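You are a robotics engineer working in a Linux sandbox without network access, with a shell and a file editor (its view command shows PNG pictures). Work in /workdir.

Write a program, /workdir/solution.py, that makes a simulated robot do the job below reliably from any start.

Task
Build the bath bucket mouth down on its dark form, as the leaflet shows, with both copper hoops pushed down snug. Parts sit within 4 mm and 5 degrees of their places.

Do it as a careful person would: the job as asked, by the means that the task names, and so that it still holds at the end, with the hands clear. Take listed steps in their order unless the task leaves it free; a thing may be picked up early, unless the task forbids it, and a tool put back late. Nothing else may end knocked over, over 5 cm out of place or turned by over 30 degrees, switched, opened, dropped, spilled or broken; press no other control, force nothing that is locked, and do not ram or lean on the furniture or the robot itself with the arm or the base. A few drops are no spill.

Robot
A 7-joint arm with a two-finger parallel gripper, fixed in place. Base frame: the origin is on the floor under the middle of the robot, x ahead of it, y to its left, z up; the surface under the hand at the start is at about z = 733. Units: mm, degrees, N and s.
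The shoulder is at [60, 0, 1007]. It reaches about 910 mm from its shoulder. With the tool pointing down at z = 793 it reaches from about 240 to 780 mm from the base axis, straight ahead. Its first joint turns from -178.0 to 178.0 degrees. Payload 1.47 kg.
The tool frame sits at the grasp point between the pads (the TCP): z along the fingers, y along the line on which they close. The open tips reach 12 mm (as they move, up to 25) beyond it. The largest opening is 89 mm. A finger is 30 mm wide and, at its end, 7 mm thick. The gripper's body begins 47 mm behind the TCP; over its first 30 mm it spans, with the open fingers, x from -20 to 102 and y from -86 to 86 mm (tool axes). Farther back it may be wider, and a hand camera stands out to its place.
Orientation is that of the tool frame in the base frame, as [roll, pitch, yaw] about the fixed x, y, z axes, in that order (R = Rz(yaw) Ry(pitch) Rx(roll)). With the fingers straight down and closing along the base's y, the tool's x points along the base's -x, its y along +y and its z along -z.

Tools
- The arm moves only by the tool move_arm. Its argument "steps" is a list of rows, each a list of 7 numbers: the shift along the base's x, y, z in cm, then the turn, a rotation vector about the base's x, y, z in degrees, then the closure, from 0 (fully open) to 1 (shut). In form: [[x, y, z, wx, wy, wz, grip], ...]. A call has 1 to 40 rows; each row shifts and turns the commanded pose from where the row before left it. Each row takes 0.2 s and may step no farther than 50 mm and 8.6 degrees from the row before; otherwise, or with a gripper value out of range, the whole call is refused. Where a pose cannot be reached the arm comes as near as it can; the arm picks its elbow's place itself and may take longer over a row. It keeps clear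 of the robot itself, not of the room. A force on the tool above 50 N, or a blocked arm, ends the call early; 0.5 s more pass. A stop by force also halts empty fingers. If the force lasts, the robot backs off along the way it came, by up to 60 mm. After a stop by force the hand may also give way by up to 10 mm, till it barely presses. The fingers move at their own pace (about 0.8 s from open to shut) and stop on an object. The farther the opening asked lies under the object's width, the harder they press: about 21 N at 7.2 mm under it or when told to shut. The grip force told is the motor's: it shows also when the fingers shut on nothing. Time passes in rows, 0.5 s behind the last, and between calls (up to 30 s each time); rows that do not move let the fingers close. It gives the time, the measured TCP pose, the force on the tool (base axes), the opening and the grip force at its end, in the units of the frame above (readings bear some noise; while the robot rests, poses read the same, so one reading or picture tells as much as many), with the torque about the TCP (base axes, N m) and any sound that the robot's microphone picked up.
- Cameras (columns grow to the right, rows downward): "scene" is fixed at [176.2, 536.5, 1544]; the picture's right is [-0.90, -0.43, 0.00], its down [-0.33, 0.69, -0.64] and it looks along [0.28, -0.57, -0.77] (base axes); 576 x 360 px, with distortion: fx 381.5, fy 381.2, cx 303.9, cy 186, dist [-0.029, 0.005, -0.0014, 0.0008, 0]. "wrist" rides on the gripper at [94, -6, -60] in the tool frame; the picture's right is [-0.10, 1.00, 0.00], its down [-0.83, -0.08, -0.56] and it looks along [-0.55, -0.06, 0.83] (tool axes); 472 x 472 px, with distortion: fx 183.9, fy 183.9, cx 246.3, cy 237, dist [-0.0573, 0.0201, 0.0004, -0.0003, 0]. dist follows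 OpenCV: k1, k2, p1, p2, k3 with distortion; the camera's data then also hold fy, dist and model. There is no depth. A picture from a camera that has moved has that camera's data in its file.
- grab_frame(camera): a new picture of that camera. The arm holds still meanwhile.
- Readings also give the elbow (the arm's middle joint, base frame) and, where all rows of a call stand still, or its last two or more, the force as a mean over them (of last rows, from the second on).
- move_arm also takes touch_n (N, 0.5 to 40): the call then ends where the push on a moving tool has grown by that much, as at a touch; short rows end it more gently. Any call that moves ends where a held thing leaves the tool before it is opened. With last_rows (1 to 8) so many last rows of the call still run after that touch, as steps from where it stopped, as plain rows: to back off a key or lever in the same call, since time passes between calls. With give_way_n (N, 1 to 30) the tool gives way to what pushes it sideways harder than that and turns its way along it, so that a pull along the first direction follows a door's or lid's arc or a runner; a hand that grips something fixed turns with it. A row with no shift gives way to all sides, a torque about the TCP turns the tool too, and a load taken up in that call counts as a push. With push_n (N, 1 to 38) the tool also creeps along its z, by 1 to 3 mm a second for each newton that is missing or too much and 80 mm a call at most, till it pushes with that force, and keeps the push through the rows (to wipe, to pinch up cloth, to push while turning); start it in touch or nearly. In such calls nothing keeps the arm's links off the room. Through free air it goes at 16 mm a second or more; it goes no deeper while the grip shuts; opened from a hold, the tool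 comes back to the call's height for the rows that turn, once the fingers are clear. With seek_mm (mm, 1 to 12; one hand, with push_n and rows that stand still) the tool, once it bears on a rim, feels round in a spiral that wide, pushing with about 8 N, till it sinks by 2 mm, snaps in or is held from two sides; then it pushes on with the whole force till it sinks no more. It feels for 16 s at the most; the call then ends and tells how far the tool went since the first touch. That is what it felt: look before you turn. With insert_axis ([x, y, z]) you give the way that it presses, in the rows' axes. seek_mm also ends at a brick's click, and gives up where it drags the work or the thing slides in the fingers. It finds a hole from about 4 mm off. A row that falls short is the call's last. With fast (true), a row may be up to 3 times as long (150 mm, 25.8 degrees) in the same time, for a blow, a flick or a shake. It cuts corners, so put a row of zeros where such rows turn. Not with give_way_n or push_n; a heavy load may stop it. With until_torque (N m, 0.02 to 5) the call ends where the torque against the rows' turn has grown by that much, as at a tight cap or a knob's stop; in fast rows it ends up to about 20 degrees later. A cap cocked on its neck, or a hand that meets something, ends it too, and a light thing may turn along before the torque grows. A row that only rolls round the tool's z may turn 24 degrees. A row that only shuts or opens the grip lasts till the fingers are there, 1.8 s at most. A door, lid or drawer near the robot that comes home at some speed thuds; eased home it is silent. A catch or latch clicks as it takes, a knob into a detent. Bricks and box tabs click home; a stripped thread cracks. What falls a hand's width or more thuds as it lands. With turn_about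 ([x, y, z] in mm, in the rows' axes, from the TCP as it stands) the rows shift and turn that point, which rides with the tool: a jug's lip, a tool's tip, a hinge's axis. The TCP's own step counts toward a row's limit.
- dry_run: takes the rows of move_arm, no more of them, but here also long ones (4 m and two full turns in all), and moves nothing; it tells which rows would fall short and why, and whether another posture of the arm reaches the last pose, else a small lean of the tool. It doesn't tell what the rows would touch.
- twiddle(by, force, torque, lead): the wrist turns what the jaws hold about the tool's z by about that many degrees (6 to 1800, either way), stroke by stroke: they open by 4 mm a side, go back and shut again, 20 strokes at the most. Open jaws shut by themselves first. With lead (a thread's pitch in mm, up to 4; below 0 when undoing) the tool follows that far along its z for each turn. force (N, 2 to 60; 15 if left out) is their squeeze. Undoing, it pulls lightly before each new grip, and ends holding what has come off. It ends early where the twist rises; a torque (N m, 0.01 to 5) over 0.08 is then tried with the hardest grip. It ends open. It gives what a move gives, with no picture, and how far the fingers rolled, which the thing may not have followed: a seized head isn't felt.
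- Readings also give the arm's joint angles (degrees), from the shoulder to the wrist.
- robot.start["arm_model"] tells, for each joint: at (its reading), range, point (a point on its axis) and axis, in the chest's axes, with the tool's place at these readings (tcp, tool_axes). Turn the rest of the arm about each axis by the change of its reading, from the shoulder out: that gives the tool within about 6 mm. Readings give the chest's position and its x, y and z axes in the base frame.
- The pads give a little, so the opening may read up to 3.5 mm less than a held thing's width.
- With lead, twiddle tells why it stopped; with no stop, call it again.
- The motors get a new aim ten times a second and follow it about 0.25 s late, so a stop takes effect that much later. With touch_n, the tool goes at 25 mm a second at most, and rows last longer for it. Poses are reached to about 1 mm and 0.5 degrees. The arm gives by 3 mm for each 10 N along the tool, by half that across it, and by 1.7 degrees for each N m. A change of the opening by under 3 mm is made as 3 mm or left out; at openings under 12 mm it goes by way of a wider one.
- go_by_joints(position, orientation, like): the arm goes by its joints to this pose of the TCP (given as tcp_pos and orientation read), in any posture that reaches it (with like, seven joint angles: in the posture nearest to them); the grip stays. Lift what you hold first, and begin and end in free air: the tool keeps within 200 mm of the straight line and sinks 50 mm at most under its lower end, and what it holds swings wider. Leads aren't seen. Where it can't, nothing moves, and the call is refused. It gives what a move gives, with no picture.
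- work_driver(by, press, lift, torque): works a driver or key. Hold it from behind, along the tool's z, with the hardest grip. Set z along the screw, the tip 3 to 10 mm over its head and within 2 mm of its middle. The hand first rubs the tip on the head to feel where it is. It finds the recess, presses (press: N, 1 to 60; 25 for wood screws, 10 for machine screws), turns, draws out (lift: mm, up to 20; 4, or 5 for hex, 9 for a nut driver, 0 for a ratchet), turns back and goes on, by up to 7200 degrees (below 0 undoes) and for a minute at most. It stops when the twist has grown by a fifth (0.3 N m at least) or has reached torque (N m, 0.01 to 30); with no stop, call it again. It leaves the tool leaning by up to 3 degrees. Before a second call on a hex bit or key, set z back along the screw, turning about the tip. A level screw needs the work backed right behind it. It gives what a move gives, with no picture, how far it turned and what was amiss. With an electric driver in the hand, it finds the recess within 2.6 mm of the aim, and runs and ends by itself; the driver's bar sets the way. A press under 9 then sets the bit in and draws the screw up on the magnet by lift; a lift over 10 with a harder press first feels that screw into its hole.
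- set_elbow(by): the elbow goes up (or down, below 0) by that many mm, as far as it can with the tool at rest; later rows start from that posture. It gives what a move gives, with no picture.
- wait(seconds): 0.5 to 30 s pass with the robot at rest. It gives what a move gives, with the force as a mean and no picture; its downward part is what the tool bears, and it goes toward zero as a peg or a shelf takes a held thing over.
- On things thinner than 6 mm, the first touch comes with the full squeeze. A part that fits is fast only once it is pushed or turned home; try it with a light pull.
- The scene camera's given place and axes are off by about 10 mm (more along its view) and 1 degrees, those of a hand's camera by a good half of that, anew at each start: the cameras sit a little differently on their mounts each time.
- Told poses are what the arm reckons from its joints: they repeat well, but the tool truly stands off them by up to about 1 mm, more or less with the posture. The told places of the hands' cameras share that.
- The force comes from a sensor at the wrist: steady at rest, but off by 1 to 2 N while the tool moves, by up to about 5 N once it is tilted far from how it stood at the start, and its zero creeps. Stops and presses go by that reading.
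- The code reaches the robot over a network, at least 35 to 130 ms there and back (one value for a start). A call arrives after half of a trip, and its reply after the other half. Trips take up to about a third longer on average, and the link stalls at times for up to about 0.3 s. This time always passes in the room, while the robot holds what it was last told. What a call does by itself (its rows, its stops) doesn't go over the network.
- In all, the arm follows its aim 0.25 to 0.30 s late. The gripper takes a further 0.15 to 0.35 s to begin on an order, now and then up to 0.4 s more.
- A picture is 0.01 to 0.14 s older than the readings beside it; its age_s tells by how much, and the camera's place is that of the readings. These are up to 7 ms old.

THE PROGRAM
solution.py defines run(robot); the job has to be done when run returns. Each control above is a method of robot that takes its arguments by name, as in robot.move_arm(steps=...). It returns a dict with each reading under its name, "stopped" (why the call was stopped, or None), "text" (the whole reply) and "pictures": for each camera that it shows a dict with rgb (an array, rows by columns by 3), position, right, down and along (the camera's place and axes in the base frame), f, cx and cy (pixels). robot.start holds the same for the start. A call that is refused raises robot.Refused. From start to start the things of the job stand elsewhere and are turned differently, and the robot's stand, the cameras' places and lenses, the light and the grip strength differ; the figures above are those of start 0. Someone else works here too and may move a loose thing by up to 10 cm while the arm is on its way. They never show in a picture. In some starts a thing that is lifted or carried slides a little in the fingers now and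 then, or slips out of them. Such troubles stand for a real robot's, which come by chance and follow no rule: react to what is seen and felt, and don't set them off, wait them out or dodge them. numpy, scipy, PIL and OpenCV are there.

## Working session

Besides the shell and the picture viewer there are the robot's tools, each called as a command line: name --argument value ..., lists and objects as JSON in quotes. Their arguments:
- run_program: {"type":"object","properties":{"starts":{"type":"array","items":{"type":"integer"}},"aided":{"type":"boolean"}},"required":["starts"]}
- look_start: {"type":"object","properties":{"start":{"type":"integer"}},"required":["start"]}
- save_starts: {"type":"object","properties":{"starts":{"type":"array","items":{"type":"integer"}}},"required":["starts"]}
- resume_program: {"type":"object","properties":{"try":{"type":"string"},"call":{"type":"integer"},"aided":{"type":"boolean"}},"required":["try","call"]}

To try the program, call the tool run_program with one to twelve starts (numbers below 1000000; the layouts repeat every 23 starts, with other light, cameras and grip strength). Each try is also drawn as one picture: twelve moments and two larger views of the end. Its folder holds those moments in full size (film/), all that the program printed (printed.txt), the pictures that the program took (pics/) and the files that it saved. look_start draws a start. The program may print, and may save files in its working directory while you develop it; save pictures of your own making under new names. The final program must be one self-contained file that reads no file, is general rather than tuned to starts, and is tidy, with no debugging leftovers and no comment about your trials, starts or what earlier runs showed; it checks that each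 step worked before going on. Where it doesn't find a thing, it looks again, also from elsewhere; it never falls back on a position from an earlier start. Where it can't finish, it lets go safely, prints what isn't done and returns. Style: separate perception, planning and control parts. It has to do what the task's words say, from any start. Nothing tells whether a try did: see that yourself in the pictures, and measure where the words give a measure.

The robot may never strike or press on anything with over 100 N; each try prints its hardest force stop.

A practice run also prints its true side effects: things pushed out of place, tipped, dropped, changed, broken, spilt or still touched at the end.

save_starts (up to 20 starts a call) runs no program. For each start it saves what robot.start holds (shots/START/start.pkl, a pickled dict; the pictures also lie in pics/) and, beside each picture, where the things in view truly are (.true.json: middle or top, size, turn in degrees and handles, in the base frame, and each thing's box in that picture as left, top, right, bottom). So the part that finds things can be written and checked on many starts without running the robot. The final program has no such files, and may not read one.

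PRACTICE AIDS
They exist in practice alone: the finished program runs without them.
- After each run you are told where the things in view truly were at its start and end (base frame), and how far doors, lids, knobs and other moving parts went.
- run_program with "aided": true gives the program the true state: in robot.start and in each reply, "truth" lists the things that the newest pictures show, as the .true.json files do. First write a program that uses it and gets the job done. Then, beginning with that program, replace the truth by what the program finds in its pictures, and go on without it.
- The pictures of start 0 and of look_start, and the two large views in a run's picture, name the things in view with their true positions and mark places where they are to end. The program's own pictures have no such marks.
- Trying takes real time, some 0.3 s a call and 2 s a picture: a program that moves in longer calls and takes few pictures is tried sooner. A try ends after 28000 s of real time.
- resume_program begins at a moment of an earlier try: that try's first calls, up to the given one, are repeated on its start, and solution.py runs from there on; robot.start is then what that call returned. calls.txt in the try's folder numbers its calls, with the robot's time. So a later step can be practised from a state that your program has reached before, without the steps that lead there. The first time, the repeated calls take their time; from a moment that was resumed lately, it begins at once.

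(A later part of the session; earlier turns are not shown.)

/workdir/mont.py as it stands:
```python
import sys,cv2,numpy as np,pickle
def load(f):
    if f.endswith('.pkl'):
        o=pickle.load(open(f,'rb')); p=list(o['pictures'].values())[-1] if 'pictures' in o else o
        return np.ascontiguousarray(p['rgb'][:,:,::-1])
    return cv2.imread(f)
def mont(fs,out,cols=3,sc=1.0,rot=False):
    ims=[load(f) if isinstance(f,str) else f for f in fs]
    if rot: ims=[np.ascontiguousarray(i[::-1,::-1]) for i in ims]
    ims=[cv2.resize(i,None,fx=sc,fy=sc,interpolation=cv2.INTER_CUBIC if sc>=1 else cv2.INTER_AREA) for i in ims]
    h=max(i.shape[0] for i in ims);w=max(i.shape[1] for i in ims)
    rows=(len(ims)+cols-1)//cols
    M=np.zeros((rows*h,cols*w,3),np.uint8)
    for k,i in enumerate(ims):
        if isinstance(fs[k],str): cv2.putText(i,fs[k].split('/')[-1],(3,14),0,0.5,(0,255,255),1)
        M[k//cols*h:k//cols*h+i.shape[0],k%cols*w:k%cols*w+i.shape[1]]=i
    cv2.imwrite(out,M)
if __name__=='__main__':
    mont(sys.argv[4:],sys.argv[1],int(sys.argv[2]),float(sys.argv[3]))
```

```bash
cd /workdir && ls && wc -l src/*.py dev.py lib.py && cat dev.py && cat src/62_builder.py
```

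```text
__pycache__
build.sh
dev.py
e1.py
e2.py
e3.py
e4.py
e5.py
e6.py
lib.py
m1.py
m2.py
m3.py
mont.py
old
pics
runs
shots
solution.py
src
start0
t.py
t2.py
t3.py
truth.py
v
  107 src/00_base.py
  125 src/10_shapes.py
   97 src/20_kit.py
  183 src/30_view.py
   61 src/31_board.py
   78 src/32_lines.py
  279 src/33_parts.py
  185 src/40_space.py
  102 src/41_grips.py
  206 src/42_plans.py
   89 src/50_arm.py
  105 src/60_scout.py
  135 src/61_handler.py
   88 src/62_builder.py
   73 dev.py
   53 lib.py
 1966 total
import pickle,os,traceback,time,glob
np.set_printoptions(precision=1,suppress=True,linewidth=200)
LOG=[]; CALLS=[0]; NOW=[0]
def say(*a):
    with open('trace.txt','a') as f: print(f'{CALLS[0]:4d} {NOW[0]:5.0f}',*[round(float(x),2) if isinstance(x,(float,np.floating)) else x for x in a],file=f)
def look(self,name=''):
    picture = self.robot.grab_frame(camera="wrist")["pictures"]["wrist"]
    LOG.append(dict(name=name,call=CALLS[0],cam='wrist',pic={k:v for k,v in picture.items() if k!='rgb'},pose=self.pose.copy(),gap=self.gap))
    return View(picture, self.pose, self.mount, self.pose, self.gap)
Arm.look=look
def eul(T): return Rotation.from_matrix(T[:3,:3]).as_euler('xyz',degrees=True)
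def delta(A,B): D=inverse(A)@B; return f'{D[:3,3]} {eul(D)}'
class Counted:
    def __init__(s,r): s.r=r; s.start=r.start; s.Refused=r.Refused
    def __getattr__(s,n):
        def f(**k):
            CALLS[0]+=1; o=getattr(s.r,n)(**k); NOW[0]=o.get('time_s',NOW[0])
            if o.get('stopped') and 'touch_n' not in k: say('STOP',o['stopped'],o['force'])
            if o.get('sound') or 'thud' in o.get('text',''): say('SOUND',o.get('sound'))
            return o
        return f
def keep(w,name):
    b=w.bench; k=b.kit; kinds={k.stave:0,k.bottom:1,k.hoops[0]:2,k.hoops[1]:3}
    st=getattr(w,'st',None) or {k:w.arm.robot.start[k] for k in ('arm_model','chest position','chest axes')}
    pickle.dump(dict(s=k.scale,B=b.board,m=w.arm.mount,st=st,opening=w.arm.opening,loose=[(kinds[t.shape],t.pose) for t in b.loose],built={n:t.pose for n,t in b.built.items()},
      obst=[t and (t.shape.corners,t.pose) for t in (b.leaflet,b.basket)],call=CALLS[0],joints=w.arm.joints),open(name,'wb'))
def unkeep(f):
    d=pickle.load(open(f,'rb')); k=Kit(d['s']); b=Bench(k,d['B']); sh=[k.stave,k.bottom,*k.hoops]
    b.loose=[Thing(sh[i],p) for i,p in d['loose']]; b.built={n:Thing(b.places[n].shape,p) for n,p in dict(d['built']).items()}
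    b.leaflet,b.basket=[o and Thing(loft(*np.split(o[0],2),7),o[1]) for o in d['obst']]
    return d,b,Planner(d['st'],d['m'][:3,3])
def resume(robot):
    q=np.array(robot.start['joint angles']) if 'joint angles' in robot.start else None; r=robot.r.wait(seconds=0.5)
    fs=sorted(glob.glob('/workdir/runs/*/s_*.pkl'))[::-1]
    f=min(fs,key=lambda f:np.abs(pickle.load(open(f,'rb'))['joints']-r['joint angles']).max().round(1))
    d,b,pl=unkeep(f); w=Builder.__new__(Builder); w.st=d['st']; CALLS[0]=d['call']+1; print('resumed',f[14:])
    a=w.arm=Arm.__new__(Arm); a.robot=robot; a.note(r); a.mount=d['m']; a.opening=d['opening']
    w.planner=pl; w.kinematics=pl.kinematics; w.bench=b; w.load=w.job=w.just_seen=None; w.strategy=Strategy(pl,b)
    return w
def spy(cls,name,after=None,before=None):
    g=globals(); old=getattr(cls,name) if cls else g[name]
    def new(*a,**k):
        if before: before(*a,**k)
        r=old(*a,**k)
        if after: after(r,*a,**k)
        return r
    setattr(cls,name,new) if cls else g.__setitem__(name,new)
def where(b,t): P=inverse(b.board)@(t.pose if hasattr(t,'pose') else t); return f'{P[:3,3].round().astype(int)} h{heading(P[:3,2]):.0f} x{P[2,0]:.1f} z{P[2,2]:.1f}'
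def spies():
    spy(Builder,'step',before=lambda w,n:(keep(w,f's_{CALLS[0]:04d}.pkl'),say('STEP',n)))
    spy(Handler,'pick',lambda r,w,m:say(' picked',r,w.arm.gap,m.grasp.grip.width,w.arm.force),lambda w,m:say(' pick',where(w.bench,m.part),f'c{m.grasp.cost:.0f} ->',where(w.bench,m.place)))
    spy(Handler,'push',None,lambda w,m:say(' push',where(w.bench,m.part),'->',where(w.bench,m.track[-1]),f'lean {angle_between(m.way[0][:3,2],-UP):.0f} g{m.opening}'))
    spy(Bench,'find_again',lambda r,b,V,t,*g:say('  seen',EdgeMatch(V,[r],b.others(r),2).score(),delta(t.pose,r.pose),where(b,r)))
    spy(Bench,'survey',lambda r,b,V:say('survey',len(b.built),[where(b,t) for t in b.loose if not b.is_racked(t)],len(b.loose)))
    spy(None,'fit_load',lambda r,v,l:say('  load',r[1],delta(l.pose,r[0].pose)))
    spy(Arm,'touch',lambda r,a,*p,**k:(a.stopped or r>1) and say('  touch',k['force'],r,a.force,(a.stopped or '')[:30]))
    def conf(w,n,V):
        p=w.bench.places[n]; t,s=fit(V,p,w.bench.others(),ROUGH,STEADY); say('  confirm',s,delta(p.pose,t.pose))
    spy(Builder,'confirm',None,conf)
    spy(Trouble,'__init__',None,lambda s,m:say('TROUBLE',m))
def run(robot):
    robot=Counted(robot); spies()
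    try:
        if robot.start.get('time_s',1)>0: w=resume(robot)
        else: w=Builder(robot); w.find_bench()
        main(w)
    except Exception as e: print('EXC',repr(e),[(f.name,f.lineno) for f in traceback.extract_tb(e.__traceback__)][-4:])
    finally: pickle.dump(LOG,open('log.pkl','wb'))
def main(w):
    try: w.build()
    finally:
        print('missing',len(w.missing()))
        if not w.job: w.look_round(w.bench.board[:3,3])
# ======================================================================================
# Control: the job
# ======================================================================================

MOST_TROUBLES = 4


class Builder(Handler):
    """Goes through the steps of the leaflet."""

    def loose_part(self, name):
        parts = self.bench.loose_of(self.bench.places[name].shape)
        if not parts:
            raise Trouble(f"{name} is not in sight")
        return parts[0]

    def confirm(self, name, views):
        """Counts a part as built in if the views show it in its place."""
        place = self.bench.places[name]
        found, score = fit(views, place, self.bench.others(), ROUGH, STEADY)
        offset, spin = map(np.linalg.norm, difference(place.pose, found.pose))
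        if score < 0.45 or offset > 3.5 or spin > 4.5:
            raise Trouble(f"{name} does not sit in its place")
        self.bench.built[name] = place

    def lay_bottom(self, name):
        arm, kit, home = self.arm, self.bench.kit, self.bench.places[name]
        move = self.strategy.for_bottom(self.loose_part(name))
        if move is None:
            raise Trouble("there is no way to grip the bottom")
        if not self.pick(move):
            return
        self.bring_over(move.place, 15 * UP)
        arm.settle(self.tool_for(move.place, UP), step=8)
        self.check_grip()
        self.release(10)
        arm.grip(0)
        inward = -move.place[:3, 0]
        pushed = frame(home.centre + 4 * UP - (kit.bottom_apothem + fingertip(0)) * inward, inward, y=arm.pose[:3, 1])
        arm.settle(moved(pushed, -(OVERHANG + 5) * inward))
        arm.move(pushed, step=4)
        arm.move_by(-30 * inward)
        self.confirm(name, self.look_round(home.centre))

    def stand_stave(self, name):
        bench, seat = self.bench, self.bench.places[name].pose
        move = self.strategy.next_for_seat(seat)
        if move is None:
            raise Trouble("no stave that can be gripped is in sight")
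        if isinstance(move, Push):
            self.push(move)
        elif self.pick(move):
            if move.place is not seat:
                self.put_aside(move)
                return
            foot = shift(0, 0, -bench.kit.stave_length / 2)
            self.insert(seat @ foot @ shift(-0.6, 0, 0) @ turn(0, 1, 0) @ inverse(foot), bench.kit.lip - bench.kit.floor, 6)
            self.release()
            self.confirm(name, [self.arm.look()])

    def fit_hoop(self, name):
        raise SystemError('hoop')

    def missing(self):
        return [name for name in self.bench.places if name not in self.bench.built]

    def take_stock(self):
        self.bench.survey(self.look_round())

    def step(self, name):
        kit = self.bench.kit
        steps = {kit.bottom: self.lay_bottom, kit.stave: self.stand_stave}
        steps.get(self.bench.places[name].shape, self.fit_hoop)(name)

    def build(self):
        self.strategy = Strategy(self.planner, self.bench)
        for attempt in range(MOST_TROUBLES):
            try:
                if attempt:
                    self.let_go()
                    self.take_stock()
                while self.missing():
                    self.step(self.missing()[0])
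                return
            except Trouble as trouble:
                print(f"Trouble: {trouble}")
```

```bash
cd /workdir && cat src/50_arm.py src/60_scout.py src/61_handler.py
```

```text
# ======================================================================================
# Control: the arm
# ======================================================================================

WIDE_OPEN = 89.0


def camera_pose(picture):
    return frame(picture["position"], picture["along"], x=picture["right"])


class Arm:
    """Moves and readings. Each move starts from the measured pose, so errors do not add up."""

    def __init__(self, robot):
        self.robot = robot
        self.note(robot.start)
        self.opening = self.gap
        self.mount = inverse(self.pose) @ camera_pose(robot.start["pictures"]["wrist"])

    def note(self, reply):
        self.pose, self.joints = pose_of(reply), np.array(reply["joint angles"])
        self.gap, self.force = reply["finger_gap"], np.array(reply["force"])
        self.stopped = reply.get("stopped")

    def row(self, offset=(0, 0, 0), spin=(0, 0, 0)):
        closure = np.clip(1 - self.opening / WIDE_OPEN, 0, 1)
        return [float(value) for value in (*np.divide(offset, 10), *spin, closure)]

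    def run_rows(self, rows, **options):
        for first in range(0, len(rows), 40):
            self.note(self.robot.move_arm(steps=rows[first:first + 40], **options))
            if self.stopped:
                break

    def rows_through(self, poses, step, step_angle=8.0):
        way = [self.pose]
        for pose in poses:
            way += between(way[-1], pose, step, step_angle)
        return [self.row(*difference(a, b)) for a, b in zip(way, way[1:])]

    def move(self, *poses, step=40.0):
        """Goes straight through the poses, so many mm a row."""
        self.run_rows(self.rows_through(poses, step) + [self.row()])
        if self.stopped:
            raise Trouble(f"a move was stopped: {self.stopped}")

    def move_by(self, offset, step=40.0):
        self.move(moved(self.pose, offset), step=step)

    def settle(self, pose, step=40.0):
        """Goes to the pose, and makes up for what it falls short by."""
        self.move(pose, step=step)
        offset, spin = difference(self.pose, pose)
        if np.linalg.norm(offset) > 0.3 or np.linalg.norm(spin) > 0.15:
            self.move(pose)
        if np.linalg.norm(difference(self.pose, pose)[0]) > 3:
            raise Trouble("the arm fell short of a pose")

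    def touch(self, *poses, force, step=2.0):
        """Goes through the poses until the push has grown by the force. Tells how far short it stayed."""
        self.run_rows(self.rows_through(poses, step), touch_n=force)
        return float(np.linalg.norm(difference(self.pose, poses[-1])[0]))

    def rest(self):
        """Holds still for a steady reading of the force."""
        self.run_rows([self.row()] * 2)
        return self.force

    def grip(self, opening):
        self.opening = opening
        self.run_rows([self.row()] * 2)

    def swing(self, pose, joints):
        """Goes to the pose by the joints."""
        angles = Rotation.from_matrix(pose[:3, :3]).as_euler("xyz", degrees=True)
        try:
            self.note(self.robot.go_by_joints(position=pose[:3, 3].tolist(), orientation=angles.tolist(),
                                              like=joints.tolist()))
        except self.robot.Refused as refusal:
            raise Trouble(f"a move was refused: {refusal}") from refusal
        if self.stopped:
            raise Trouble(f"a move was stopped: {self.stopped}")

    def look(self):
        picture = self.robot.grab_frame(camera="wrist")["pictures"]["wrist"]
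        return View(picture, self.pose, self.mount, self.pose, self.gap)


# ======================================================================================
# Control: looking round and getting about
# ======================================================================================

SURVEY_PASSES = ((-60, 230, -130, 5), (70, 210, 0, 30), (40, 220, 120, 15))
SURVEY_SIDES = (-350, -175, 0, 190, 380)


class Scout:
    """The arm with what it knows of its bench."""

    def __init__(self, robot):
        self.arm = Arm(robot)
        self.planner = Planner(robot.start, self.arm.mount[:3, 3])
        self.kinematics = self.planner.kinematics
        self.bench = self.load = None

    def travel(self, goal):
        """Goes to a pose in free air, over everything on the bench."""
        arm = self.arm
        above, stops = self.planner.route(Space(self.bench.others()), arm.pose, arm.joints, goal, arm.gap, self.load)
        if above[2, 3] > arm.pose[2, 3] + 1:
            arm.move(above)
        for joints in stops:
            arm.swing(self.kinematics.forward(joints)[0], joints)
        arm.move(goal, step=20)

    def viewpoint(self, point, twist, pitch):
        """The downward pose at the point, drawn in as far as the reach asks for."""
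        inward = -level(self.kinematics.bearing(point))
        for way in (*range(0, 200, 20), -40, -80, -120):
            pose = self.planner.downward(point + way * inward, twist, pitch)
            if self.kinematics.posture(pose) is not None:
                return pose
        raise Trouble("a viewpoint is out of reach")

    def look_from(self, pose):
        self.travel(pose)
        return self.arm.look()

    def look_from_above(self, point):
        pose = self.viewpoint(point, 0, 15)
        self.arm.swing(pose, self.kinematics.posture(pose))
        self.arm.rest()
        return self.arm.look()

    def look_round(self, point=None):
        """Views from three sides, of the whole bench or of the surroundings of a point."""
        views, board, sides = [], self.bench.board, SURVEY_SIDES
        if point is not None:
            sides = np.clip(apply(inverse(board), point)[1], -270, 300) + np.array([-90, 90])
        for x, height, twist, pitch in SURVEY_PASSES[::1 if self.arm.joints[6] < 0 else -1]:
            views += [self.look_from(self.viewpoint(apply(board, (x, y, height)), twist, pitch)) for y in sides]
            sides = sides[::-1]
        return views

    def look_closely(self, pose):
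        """Views from beside a pose and from the pose itself, where the hand stays."""
        space, arm = Space(self.bench.others()), self.arm
        for back, aside in itertools.product((20, 50, 90), (45, -45)):
            way = [pose @ shift(0, aside, -back), pose @ shift(0, 0, -back), pose]
            if (self.planner.is_clear(space, way[:2], arm.gap, margin=8)
                    and self.planner.is_clear(space, way[1:], arm.gap, margin=0)
                    and self.planner.arm_is_clear(space, self.kinematics.follow(way))):
                first = self.look_from(way[0])
                arm.move(*way[1:], step=20)
                return [first, arm.look()]
        return self.look_round(pose[:3, 3]) + [self.look_from(pose)]

    def find_bench(self):
        """Finds the board, calibrates the camera on it and finds all parts."""
        arm = self.arm
        views = [View(picture, np.eye(4), camera_pose(picture), arm.pose, arm.gap)
                 for picture in arm.robot.start["pictures"].values()]
        height = self.kinematics.shoulder[2] - 268
        for bearings in ((), (-40, 20, 80), (140, -100)):
            views += [self.look_from_above(480 * level(bearing) + (height + 400) * UP) for bearing in bearings]
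            board = find_board(views, height)
            overview = [self.look_from_above(apply(board, (-40, y, 340))) for y in (150, -150)]
            views += overview
            self.bench = Bench(Kit(1.0), find_board(views, height))
            close = overview + self.look_round()
            kit, board, score = calibrate(close, self.bench.board)
            if score > 0.38:
                self.bench = Bench(kit, board)
                self.feel_height()
                self.bench.survey(close)
                return
        raise Trouble("the work board was not found")

    def feel_height(self):
        """Touches the form's top, and corrects the heights that the camera tells."""
        arm, kit, board = self.arm, self.bench.kit, self.bench.board
        contact = self.planner.downward(apply(board, (0, 0, kit.deck + fingertip(0))), arm.joints[6] / 2)
        self.travel(moved(contact, 130 * UP))
        arm.grip(0)
        arm.move(moved(contact, 6 * UP))
        if arm.touch(moved(contact, -7 * UP), force=3, step=0.7) < 1.5:
            raise Trouble("the form was not felt where it was seen")
        error = arm.pose[2, 3] - contact[2, 3] + 0.3
        arm.mount[2, 3] -= error
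        self.bench = Bench(kit, moved(board, error * UP))
        arm.move(moved(contact, 130 * UP))


# ======================================================================================
# Control: handling parts
# ======================================================================================


class Handler(Scout):
    """Carries out transfers and pushes. `job` is the transfer of the part in the hand."""

    def __init__(self, robot):
        super().__init__(robot)
        self.strategy = self.job = self.just_seen = None

    def reach_in(self, pose):
        """Goes the last bit of the way to a part, and gives up if the fingers meet something."""
        start = self.arm.pose
        if self.arm.touch(pose, force=8, step=4) > 3:
            self.arm.move(start, step=15)
            raise Trouble("the fingers met something on their way in")
        self.arm.move(pose)

    def pick(self, move):
        """Has a close look at the part, grips it and lifts it. Tells whether the plan still held."""
        arm = self.arm
        arm.grip(move.grasp.opening)
        if move.part is self.just_seen:
            self.travel(move.grasp.before)
        else:
            self.just_seen = self.bench.find_again(self.look_closely(move.grasp.before), move.part)
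            before, move = arm.pose, self.strategy.again(move, self.just_seen)
            if move is None or max(map(np.linalg.norm, difference(before, move.grasp.before))) > 25:
                return False
            arm.opening = move.grasp.opening
            arm.move(move.grasp.before, step=15)
        self.just_seen = None
        self.reach_in(move.grasp.pose)
        self.bench.loose.remove(move.part)
        self.job, self.load = move, Thing(move.part.shape, inverse(move.grasp.pose) @ move.part.pose)
        arm.grip(0)
        self.check_grip()
        if arm.touch(moved(arm.pose, move.lift), force=15, step=5) > 5:
            raise Trouble("a part did not come free")
        self.check_grip()
        return True

    def is_holding(self):
        width = self.job.grasp.grip.width
        return self.arm.gap > max(width - 5, width / 3)

    def check_grip(self):
        if not self.is_holding():
            raise Trouble("the part is not between the fingers")
        if self.arm.gap > self.job.grasp.grip.width + 4:
            raise Trouble("the fingers hold something other than was meant")

    def check_load(self):
        """Looks how the part sits in the hand by now."""
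        self.check_grip()
        load, score = fit_load(self.arm.look(), self.load)
        if score < 0.35:
            raise Trouble("the part in the hand is not seen where it should be")
        self.load = load

    def tool_for(self, place, offset=(0, 0, 0)):
        return moved(place @ inverse(self.load.pose), offset)

    def bring_over(self, place, offset):
        """Carries the load to near its place, and makes sure that it can be set down as it sits in the hand."""
        self.travel(self.tool_for(place, offset))
        self.check_load()
        if self.planner.room(Space(self.bench.others()), self.tool_for(place), self.arm.gap) < 0:
            raise Trouble("the part has slid too far in the fingers")

    def insert(self, place, depth, outward):
        """Lowers a stave's foot into a groove of this depth, coming from a little outward."""
        arm, across = self.arm, unit(place[:3, 0] * (1, 1, 0))
        self.bring_over(place, (depth + 25) * UP + 2 * outward * across)
        for error in (0, -1.2, 1.2, -2.4, 2.4):
            entry = self.tool_for(place, (depth + 3) * UP + error * across)
            arm.move(moved(entry, outward * across), step=8)
            arm.settle(entry, step=3)
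            if arm.touch(moved(entry, -(depth + 4.5) * UP), force=5, step=1.5) < 5:
                self.check_grip()
                return
            arm.move(moved(entry, 4 * UP), step=8)
            self.check_load()
        raise Trouble("a stave's foot did not go into its groove")

    def release(self, spare=14):
        """Opens the fingers and draws them off the part. Gives the part as it was left."""
        arm = self.arm
        part = Thing(self.load.shape, arm.pose @ self.load.pose)
        arm.grip(self.job.grasp.grip.width + spare)
        self.job = self.load = None
        arm.move(arm.pose @ shift(0, 0, -30), step=10)
        return part

    def put_aside(self, move):
        """Stands a stave in a slot, or lays it flat."""
        if move.place[2, 2] > 0.5:
            self.insert(move.place, self.bench.kit.slot_height, 0)
        else:
            self.bring_over(move.place, 30 * UP)
            self.arm.move(self.tool_for(move.place), step=10)
            self.arm.touch(self.tool_for(move.place, (1 - HOVER) * UP), force=3)
        self.bench.loose.append(self.release())

    def push(self, move):
        """Has a close look at a lying stave, pushes it if it is still there, and finds it again."""
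        arm, bench, part = self.arm, self.bench, move.part
        arm.grip(move.opening)
        above = moved(move.way[0], LIFT * UP)
        if part is not self.just_seen:
            self.just_seen = bench.find_again(self.look_round(part.centre), part)
            return
        self.strategy.pushed_from.append(part)
        self.travel(above)
        self.reach_in(move.way[0])
        arm.touch(*move.way[1:], force=7, step=6)
        arm.move_by(RUN_UP * unit(difference(move.way[-1], move.way[-2])[0]))
        arm.touch(moved(arm.pose, 20 * UP), force=8, step=5)
        guesses = [bench.settled(Thing(part.shape, pose)).moved(0 * UP, spin * UP)
                   for pose in move.track[1::2] for spin in (0, 12, -12, 25, -25)]
        self.just_seen = bench.find_again(self.look_round(guesses[-1].centre), part, guesses)

    def let_go(self):
        """Puts back what the hand holds, as far as it can, and opens the fingers."""
        if self.job and self.is_holding():
            home = self.job.grasp.pose
            if max(map(np.linalg.norm, difference(self.arm.pose, home))) > LIFT + 5:
                self.travel(moved(home, self.job.lift))
            self.arm.touch(home, force=5, step=3)
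            self.release(self.job.grasp.opening - self.job.grasp.grip.width)
        self.job = self.load = self.just_seen = None
```

run_program --starts '[12,2,19]'

```text
start 12: the program ran to its end; ended at 779 s after 532 calls; force stops 0; side effects: oke stave10 is still touched; picture: runs/020_start12/film.png
truly, at the start (base frame, mm): bucket bottom middle [182.0, 502.0, 826.0], turned -135.0 degrees; bucket stave middle [374.0, 546.0, 798.0], turned 135.0 degrees; bucket stave middle [346.0, 574.0, 798.0], turned 135.0 degrees; bucket stave middle [318.0, 602.0, 798.0], turned 135.0 degrees; bucket stave middle [317.0, 711.0, 746.0], turned -91.0 degrees; bucket stave middle [263.0, 658.0, 798.0], turned 135.0 degrees; bucket stave middle [235.0, 686.0, 798.0], turned 135.0 degrees; bucket stave middle [610.0, 310.0, 798.0], turned -45.0 degrees; bucket stave middle [637.0, 282.0, 798.0], turned -45.0 degrees; bucket stave middle [665.0, 254.0, 798.0], turned -45.0 degrees; bucket stave middle [693.0, 226.0, 798.0], turned -45.0 degrees; bucket stave middle [721.0, 198.0, 798.0], turned -45.0 degrees; bucket stave middle [748.0, 170.0, 798.0], turned -45.0 degrees; large copper hoop middle [167.0, 520.0, 754.0], turned 63.0 degrees; small copper hoop middle [501.0, 94.0, 754.0], turned 34.0 degrees; bucket form middle [415.0, 352.0, 790.0], turned -45.0 degrees
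truly, at the end (base frame, mm): bucket bottom middle [414.0, 352.0, 839.0], turned 15.0 degrees; bucket stave middle [501.0, 374.0, 810.0], turned 15.0 degrees; bucket stave middle [354.0, 416.0, 810.0], turned 135.0 degrees; bucket stave middle [439.0, 438.0, 810.0], turned 74.0 degrees; bucket stave middle [317.0, 712.0, 746.0], turned -91.0 degrees; bucket stave middle [349.0, 291.0, 810.0], turned -137.0 degrees; bucket stave middle [387.0, 267.0, 810.0], turned -107.0 degrees; bucket stave middle [394.0, 438.0, 810.0], turned 104.0 degrees; bucket stave middle [502.0, 329.0, 810.0], turned -15.0 degrees; bucket stave middle [478.0, 289.0, 810.0], turned -45.0 degrees; bucket stave middle [432.0, 264.0, 810.0], turned -78.0 degrees; bucket stave middle [688.0, 229.0, 868.0], turned -45.0 degrees; bucket stave middle [478.0, 413.0, 810.0], turned 45.0 degrees; large copper hoop middle [167.0, 520.0, 754.0], turned 63.0 degrees; small copper hoop middle [501.0, 94.0, 754.0], turned 34.0 degrees; bath bucket leaflet middle [701.0, 469.0, 875.0], turned -48.0 degrees
Trouble: the arm fell short of a pose
Trouble: a move was stopped: stopped in row 3: the held thing left the tool; the commanded pose is now the measured one
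Trouble: a move was refused: it found no way there; nothing moved
Trouble: a move was refused: it found no way there; nothing moved
missing 4

start 2: the program ran to its end; ended at 924 s after 604 calls; force stops 0; side effects: oke stave7 is still touched; picture: runs/020_start2/film.png
truly, at the start (base frame, mm): bucket bottom middle [401.0, 212.0, 807.0], turned -176.0 degrees; bucket stave middle [648.0, 263.0, 726.0], turned 149.0 degrees; bucket stave middle [569.0, 162.0, 780.0], turned 94.0 degrees; bucket stave middle [566.0, 200.0, 780.0], turned 94.0 degrees; bucket stave middle [563.0, 239.0, 780.0], turned 94.0 degrees; bucket stave middle [560.0, 277.0, 780.0], turned 94.0 degrees; bucket stave middle [513.0, 342.0, 745.0], turned 150.0 degrees; bucket stave middle [466.0, -241.0, 734.0], turned 65.0 degrees; bucket stave middle [370.0, -234.0, 734.0], turned -66.0 degrees; bucket stave middle [604.0, -281.0, 780.0], turned -86.0 degrees; bucket stave middle [607.0, -319.0, 780.0], turned -86.0 degrees; bucket stave middle [610.0, -358.0, 780.0], turned -86.0 degrees; bucket stave middle [613.0, -396.0, 780.0], turned -86.0 degrees; large copper hoop middle [401.0, 212.0, 737.0], turned 94.0 degrees; small copper hoop middle [406.0, -403.0, 737.0], turned 136.0 degrees; bucket form middle [479.0, -48.0, 772.0], turned -86.0 degrees
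truly, at the end (base frame, mm): bucket bottom middle [477.0, -49.0, 820.0], turned -26.0 degrees; bucket stave middle [648.0, 263.0, 726.0], turned 149.0 degrees; bucket stave middle [528.0, -120.0, 791.0], turned -56.0 degrees; bucket stave middle [441.0, -127.0, 791.0], turned -116.0 degrees; bucket stave middle [392.0, -54.0, 791.0], turned -176.0 degrees; bucket stave middle [485.0, -135.0, 791.0], turned -86.0 degrees; bucket stave middle [517.0, 30.0, 791.0], turned 64.0 degrees; bucket stave middle [474.0, 38.0, 791.0], turned 94.0 degrees; bucket stave middle [604.0, -286.0, 849.0], turned -73.0 degrees; bucket stave middle [553.0, 0.0, 791.0], turned 35.0 degrees; bucket stave middle [566.0, -43.0, 791.0], turned 4.0 degrees; bucket stave middle [407.0, -98.0, 791.0], turned -146.0 degrees; bucket stave middle [558.0, -86.0, 791.0], turned -25.0 degrees; large copper hoop middle [401.0, 212.0, 737.0], turned 94.0 degrees; small copper hoop middle [406.0, -403.0, 737.0], turned 136.0 degrees; bucket form middle [479.0, -48.0, 772.0], turned -86.0 degrees
Trouble: a move was refused: it found no way there; nothing moved
Trouble: a move was refused: it found no way there; nothing moved
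Trouble: a move was refused: it found no way there; nothing moved
Trouble: a move was refused: it found no way there; nothing moved
missing 4

start 19: the program ran to its end; ended at 468 s after 293 calls; force stops 0; side effects: oke stave3 is still touched; picture: runs/020_start19/film.png
truly, at the start (base frame, mm): bucket bottom middle [397.0, 189.0, 821.0], turned -175.0 degrees; bucket stave middle [565.0, 117.0, 793.0], turned 94.0 degrees; bucket stave middle [571.0, 158.0, 793.0], turned 94.0 degrees; bucket stave middle [568.0, 198.0, 793.0], turned 94.0 degrees; bucket stave middle [585.0, 264.0, 794.0], turned 94.0 degrees; bucket stave middle [657.0, 240.0, 737.0], turned -47.0 degrees; bucket stave middle [520.0, 321.0, 793.0], turned 150.0 degrees; bucket stave middle [415.0, -210.0, 746.0], turned 132.0 degrees; bucket stave middle [602.0, -260.0, 793.0], turned -86.0 degrees; bucket stave middle [605.0, -300.0, 793.0], turned -86.0 degrees; bucket stave middle [608.0, -339.0, 793.0], turned -86.0 degrees; bucket stave middle [611.0, -379.0, 793.0], turned -86.0 degrees; bucket stave middle [614.0, -419.0, 793.0], turned -86.0 degrees; large copper hoop middle [378.0, 254.0, 749.0], turned -88.0 degrees; small copper hoop middle [446.0, -372.0, 749.0], turned -163.0 degrees; bucket form middle [477.0, -59.0, 785.0], turned -86.0 degrees
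truly, at the end (base frame, mm): bucket bottom middle [475.0, -58.0, 835.0], turned -26.0 degrees; bucket stave middle [564.0, 117.0, 793.0], turned 94.0 degrees; bucket stave middle [571.0, 158.0, 793.0], turned 94.0 degrees; bucket stave middle [568.0, 198.0, 793.0], turned 94.0 degrees; bucket stave middle [585.0, 264.0, 795.0], turned 93.0 degrees; bucket stave middle [657.0, 240.0, 737.0], turned -47.0 degrees; bucket stave middle [520.0, 321.0, 793.0], turned 150.0 degrees; bucket stave middle [415.0, -210.0, 746.0], turned 132.0 degrees; bucket stave middle [602.0, -259.0, 793.0], turned -86.0 degrees; bucket stave middle [605.0, -299.0, 793.0], turned -86.0 degrees; bucket stave middle [608.0, -339.0, 793.0], turned -86.0 degrees; bucket stave middle [611.0, -379.0, 793.0], turned -86.0 degrees; bucket stave middle [614.0, -419.0, 793.0], turned -86.0 degrees; large copper hoop middle [378.0, 254.0, 749.0], turned -88.0 degrees; small copper hoop middle [446.0, -372.0, 749.0], turned -163.0 degrees; blue pyjama top middle [691.0, 516.0, 768.0], its own corners (two of the hem, then the upper outer ends) [[701.0, 438.0, 737.0], [688.0, 509.0, 737.0], [785.0, 573.0, 737.0], [618.0, 456.0, 737.0]], the middle of its top edge [708.0, 602.0, 741.0], 21% lying open
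Trouble: a part did not come free
Trouble: a part did not come free
Trouble: a part did not come free
Trouble: a part did not come free
missing 14
```

```bash
cd /workdir && cat src/00_base.py src/10_shapes.py src/20_kit.py
```

```text
"""Builds a stave bucket mouth down on its form: bottom, twelve staves, two hoops.

Lengths are in mm, angles in degrees and forces in N. A pose is a 4 x 4 matrix in the base frame.
"""
import collections
import functools
import itertools

import cv2
import numpy as np
from scipy import ndimage
from scipy.spatial import ConvexHull
from scipy.spatial.transform import Rotation

# ======================================================================================
# Geometry
# ======================================================================================

UP = np.array([0.0, 0.0, 1.0])


class Trouble(Exception):
    """A step did not work out."""


def unit(v):
    v = np.asarray(v, float)
    return v / np.maximum(np.linalg.norm(v, axis=-1, keepdims=True), 1e-12)


def wrap(angle, period=360.0):
    return (angle + period / 2) % period - period / 2


def heading(v):
    return float(np.degrees(np.arctan2(v[1], v[0])))


def level(angle):
    """The horizontal unit vector(s) with this heading."""
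    a = np.radians(angle)
    return np.stack([np.cos(a), np.sin(a), np.zeros_like(a)], -1)


def angle_between(a, b):
    return float(np.degrees(np.arccos(np.clip(unit(a) @ unit(b), -1, 1))))


def shift(x, y, z):
    pose = np.eye(4)
    pose[:3, 3] = x, y, z
    return pose


def turn(x, y, z):
    """The rotation by this rotation vector."""
    pose = np.eye(4)
    pose[:3, :3] = cv2.Rodrigues(np.radians([x, y, z]))[0]
    return pose


def inverse(pose):
    out = np.eye(4)
    out[:3, :3] = pose[:3, :3].T
    out[:3, 3] = -pose[:3, 3] @ pose[:3, :3]
    return out


def apply(pose, points):
    return np.asarray(points, float) @ pose[:3, :3].T + pose[:3, 3]


def frame(origin, z, x=None, y=None):
    """The pose with this z axis, and its x or y axis as near as can be to the given one."""
    z = unit(z)
    y = unit(np.cross(z, x if y is None else np.cross(y, z)))
    pose = np.eye(4)
    pose[:3] = np.column_stack([np.cross(y, z), y, z, origin])
    return pose


def difference(a, b):
    """The shift and the rotation vector, in base axes, that take pose a to pose b."""
    spin = Rotation.from_matrix(b[:3, :3] @ a[:3, :3].T).as_rotvec(degrees=True)
    return b[:3, 3] - a[:3, 3], spin


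def moved(pose, offset, spin=(0, 0, 0)):
    """The pose shifted, and turned about its own origin, in base axes."""
    out = turn(*spin) @ pose
    out[:3, 3] = pose[:3, 3] + offset
    return out


def between(a, b, step, step_angle):
    """Evenly spaced poses on the straight way from a (left out) to b."""
    offset, spin = difference(a, b)
    count = int(np.ceil(max(np.linalg.norm(offset) / step, np.linalg.norm(spin) / step_angle, 1)))
    return [moved(a, offset * k / count, spin * k / count) for k in range(1, count + 1)]


def pose_of(reading):
    pose = shift(*reading["tcp_pos"])
    pose[:3, :3] = Rotation.from_euler("xyz", reading["orientation"], degrees=True).as_matrix()
    return pose


class Hull:
    """A convex body."""

    def __init__(self, corners):
        self.corners = np.asarray(corners, float)
        self.planes = np.unique(np.round(ConvexHull(self.corners).equations, 4), axis=0)
        self.centre = (self.corners.min(0) + self.corners.max(0)) / 2
        self.radius = np.linalg.norm(self.corners - self.centre, axis=1).max()

    def distance(self, points):
        """How far each point is outside, at the least; below 0 inside."""
        return (points @ self.planes[:, :3].T + self.planes[:, 3]).max(-1)

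    def hides(self, eye, points, margin):
        """Whether the body, grown by the margin, lies between the eye and each point."""
        start = self.planes[:, :3] @ eye + self.planes[:, 3] - margin
        slope = (points - eye) @ self.planes[:, :3].T + 1e-9
        cross = -start / slope
        return np.where(slope < 0, cross, 0).max(1, initial=0) < np.where(slope > 0, cross, 1).min(1, initial=1)


class Shape:
    """Convex bodies, and points along their edges.

    An edge point is four vectors: its place, the stretch of edge that it stands for, and the
    normals of the two faces that meet there.
    """

    def __init__(self, hulls, edges):
        self.hulls, self.edges = hulls, edges
        self.corners = np.vstack([hull.corners for hull in hulls])
        self.centre = (self.corners.min(0) + self.corners.max(0)) / 2
        self.radius = np.linalg.norm(self.corners - self.centre, axis=1).max()

    def __add__(self, other):
        return Shape(self.hulls + other.hulls, np.concatenate([self.edges, other.edges]))


def loft_edges(lower, upper, spacing):
    """The edge points of the body between two like polygons that run counter-clockwise."""
    sides = unit(np.cross(np.roll(lower, -1, 0) - lower, upper - lower))
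    lid = unit(np.cross(upper[1] - upper[0], upper[-1] - upper[0]))
    lid *= np.sign(lid @ (upper[0] - lower[0]))
    edges = []
    for k in range(len(lower)):
        for a, b, face in ((lower[k - 1], lower[k], -lid), (upper[k - 1], upper[k], lid),
                           (lower[k], upper[k], sides[k])):
            count = max(1, round(np.linalg.norm(b - a) / spacing))
            edges += [(a + (b - a) * (i + 0.5) / count, (b - a) / count, sides[k - 1], face)
                      for i in range(count)]
    return np.array(edges)


def loft(lower, upper, spacing=4.0):
    return Shape([Hull(np.vstack([lower, upper]))], loft_edges(lower, upper, spacing))


def box(xs, ys, zs, spacing=4.0):
    lower, upper = (np.array([(xs[0], ys[0], z), (xs[1], ys[0], z), (xs[1], ys[1], z),
                              (xs[0], ys[1], z)], float) for z in zs)
    return loft(lower, upper, spacing)


def circle(radius, z, count=120):
    return radius * level(np.arange(count) * 360 / count) + z * UP


def dodecagon(apothem, z):
    return apothem / np.cos(np.radians(15)) * level(15 + 30 * np.arange(12)) + z * UP


def ring(inner, outer, zs):
    """A ring with these (lower, upper) radii and heights."""
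    inside, outside = ([circle(r, z) for r, z in zip(radii, zs)] for radii in (inner, outer))
    edges = [loft_edges(*outside, 20), loft_edges(inside[0][::-1], inside[1][::-1], 20)]
    hulls = [Hull([rim[i] for rim in inside + outside for i in (k - 5, k)]) for k in range(0, 120, 5)]
    return Shape(hulls, np.concatenate(edges))


class Thing:
    """A shape at a pose."""

    def __init__(self, shape, pose):
        self.shape, self.pose = shape, pose
        self.centre = apply(pose, shape.centre)

    @property
    def corners(self):
        return apply(self.pose, self.shape.corners)

    def moved(self, offset, spin=(0, 0, 0)):
        return Thing(self.shape, moved(self.pose, offset, spin))

    def distance(self, points, limit=30.0):
        """How far each point is from the thing, up to the limit."""
        out = np.full(len(points), float(limit))
        near = np.flatnonzero(((points - self.centre) ** 2).sum(1) < (self.shape.radius + limit) ** 2)
        if len(near):
            local = apply(inverse(self.pose), points[near])
            inside = ((local > self.shape.corners.min(0) - limit)
                      & (local < self.shape.corners.max(0) + limit)).all(1)
            if inside.any():
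                gaps = [hull.distance(local[inside]) for hull in self.shape.hulls]
                out[near[inside]] = np.min(gaps, 0, initial=limit)
        return out

    def may_hide(self, eye, other):
        ray, towards = other.centre - eye, self.centre - eye
        aside = towards - ray * min(max(towards @ ray / (ray @ ray), 0), 1)
        return aside @ aside < (self.shape.radius + other.shape.radius) ** 2

    def hides(self, eye, points, margin=0.0):
        """Whether the thing lies between the eye and each point."""
        out = np.zeros(len(points), bool)
        back = inverse(self.pose)
        eye, points = apply(back, eye), apply(back, points)
        rays = unit(points - eye)
        for hull in self.shape.hulls:
            towards = hull.centre - eye
            near = towards @ towards - (rays @ towards) ** 2 < (hull.radius + margin) ** 2
            if near.any():
                out[near] |= hull.hides(eye, points[near], margin)
        return out


# ======================================================================================
# The kit and the hand
# ======================================================================================

STAVES = 12
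LEAN = 4.95


class Kit:
    """The shapes of the kit, which are known up to one common scale.

    The board's frame lies under the form's middle, with x towards the racks. A stave's frame lies
    in its middle, with x out of its round face and z along that face to the narrow end.
    """

    def __init__(self, scale):
        s = self.scale = scale
        self.floor, self.lip, self.deck, self.rim = s * np.array([11.4, 20.0, 84.7, 111.4])
        self.board_thickness, self.slot_height = 8.5 * s, 18.5 * s
        self.stave_thickness, self.stave_length = 10.3 * s, 100.4 * s
        self.bottom_apothem, self.bottom_thickness = 77.1 * s, 9.5 * s
        self.hoop_radii, self.hoop_wall, self.hoop_height = s * np.array([94.5, 90.1]), 3.0 * s, 15.6 * s
        self.slots = [s * np.array([104.6, side * (166.7 + 38.06 * k), 0])
                      for side in (-1, 1) for k in range(6)]
        self.stand = s * np.array([-57.0, 261.7, 0])

        self.board = box(*s * np.array([(-180.7, 142.6), (-390.1, 390.1), (-8.5, 0)]), spacing=10)
        self.form = (loft(s * dodecagon(84.6, 11.4), s * dodecagon(78.25, 84.7))
                     + loft(s * circle(112.3, 0, 60), s * circle(112.3, 11.4, 60), spacing=8)
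                     + ring(*s * np.array([(96.4, 96.4), (106.6, 106.6), (11.4, 20.0)])))
        self.slot = self.wall_pair(26.2, 6.65, 14.15, 18.5)
        self.stand_walls = self.wall_pair(47.4, 5.3, 12.8, 27.0)
        self.bottom = loft(s * dodecagon(77.1, -4.75), s * dodecagon(77.1, 4.75))
        self.stave = loft(self.stave_end(-50), self.stave_end(50))
        self.hoops = [self.hoop(radius) for radius in self.hoop_radii]

        self.places = {"the bottom": Thing(self.bottom, shift(0, 0, self.deck + self.bottom_thickness / 2))}
        self.places.update({f"stave {number + 1}": Thing(self.stave, self.seat(number)) for number in range(STAVES)})
        self.places["the large hoop"] = Thing(self.hoops[0], shift(0, 0, 40.0 * s))
        self.places["the small hoop"] = Thing(self.hoops[1], shift(0, 0, 88.0 * s))

    def wall_pair(self, half_length, inner, outer, height):
        walls = [box(*self.scale * np.array([(-half_length, half_length), ys, (0, height)]), spacing=7)
                 for ys in ((inner, outer), (-outer, -inner))]
        return walls[0] + walls[1]

    def stave_end(self, z):
        flat = 79.3 - z * np.tan(np.radians(LEAN))
        half = flat * np.tan(np.radians(15))
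        outline = np.vstack([(flat, -half, 0), (flat + 10.3) * level(np.linspace(-15, 15, 7)), (flat, half, 0)])
        return self.scale * apply(turn(0, LEAN, 0), outline + (-84.45, 0, z))

    def hoop(self, radius):
        zs = np.array([-0.5, 0.5]) * self.hoop_height
        radii = radius - zs * np.tan(np.radians(LEAN))
        return ring(radii - self.hoop_wall / 2, radii + self.hoop_wall / 2, zs)

    def stave_width(self, z):
        return 46.4 * self.scale - 0.0447 * z

    def outer_radius(self, height):
        """The finished bucket's radius at this height over the board."""
        return 95.0 * self.scale - (height - self.floor) * np.tan(np.radians(LEAN))

    def seat(self, number):
        """Where this stave belongs, in the board's frame; the leaflet starts in front."""
        return (turn(0, 0, 180 + 360 / STAVES * number) @ shift(86.0 * self.scale, 0, 61.4 * self.scale)
                @ turn(0, -LEAN, 0))

    def in_slot(self, slot, side, lean=6.0):
        """A stave that stands in this slot with its round face to the left (1) or right (-1)."""
        return shift(*slot) @ turn(0, 0, 90 * side) @ turn(0, -lean, 0) @ shift(0, 0, self.stave_length / 2)

    def fixtures(self, board):
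        """The board with all that is fixed to it."""
        return ([Thing(self.board, board), Thing(self.form, board),
                 Thing(self.stand_walls, board @ shift(*self.stand))]
                + [Thing(self.slot, board @ shift(*slot)) for slot in self.slots])


def fingertip(gap):
    """How far the tips reach beyond the TCP at this opening."""
    return float(np.sqrt(55.0 ** 2 - (gap / 2 - 9) ** 2) - 30)


def hand_boxes(gap):
    """The gripper at this opening, as (x, y, z) ranges in the tool's frame."""
    tip, pad = fingertip(gap), gap / 2
    finger = [((-15, 15), (pad, pad + 7), (tip - 12, tip)),
              ((-16, 16), (pad, pad + 13), (tip - 42, tip - 12)),
              ((-16, 16), (pad * 0.7, pad + 20), (tip - 56, tip - 42)),
              ((-16, 16), (pad * 0.4, pad + 33), (tip - 64, tip - 56)),
              ((-16, 16), (0, 52 + 0.78 * pad), (-85, tip - 64))]
    mirrored = [(xs, (-ys[1], -ys[0]), zs) for xs, ys, zs in finger]
    return finger + mirrored + [((-28, 28), (-51, 51), (-82, -46)), ((-60, 38), (-51, 51), (-175, -82))]
```

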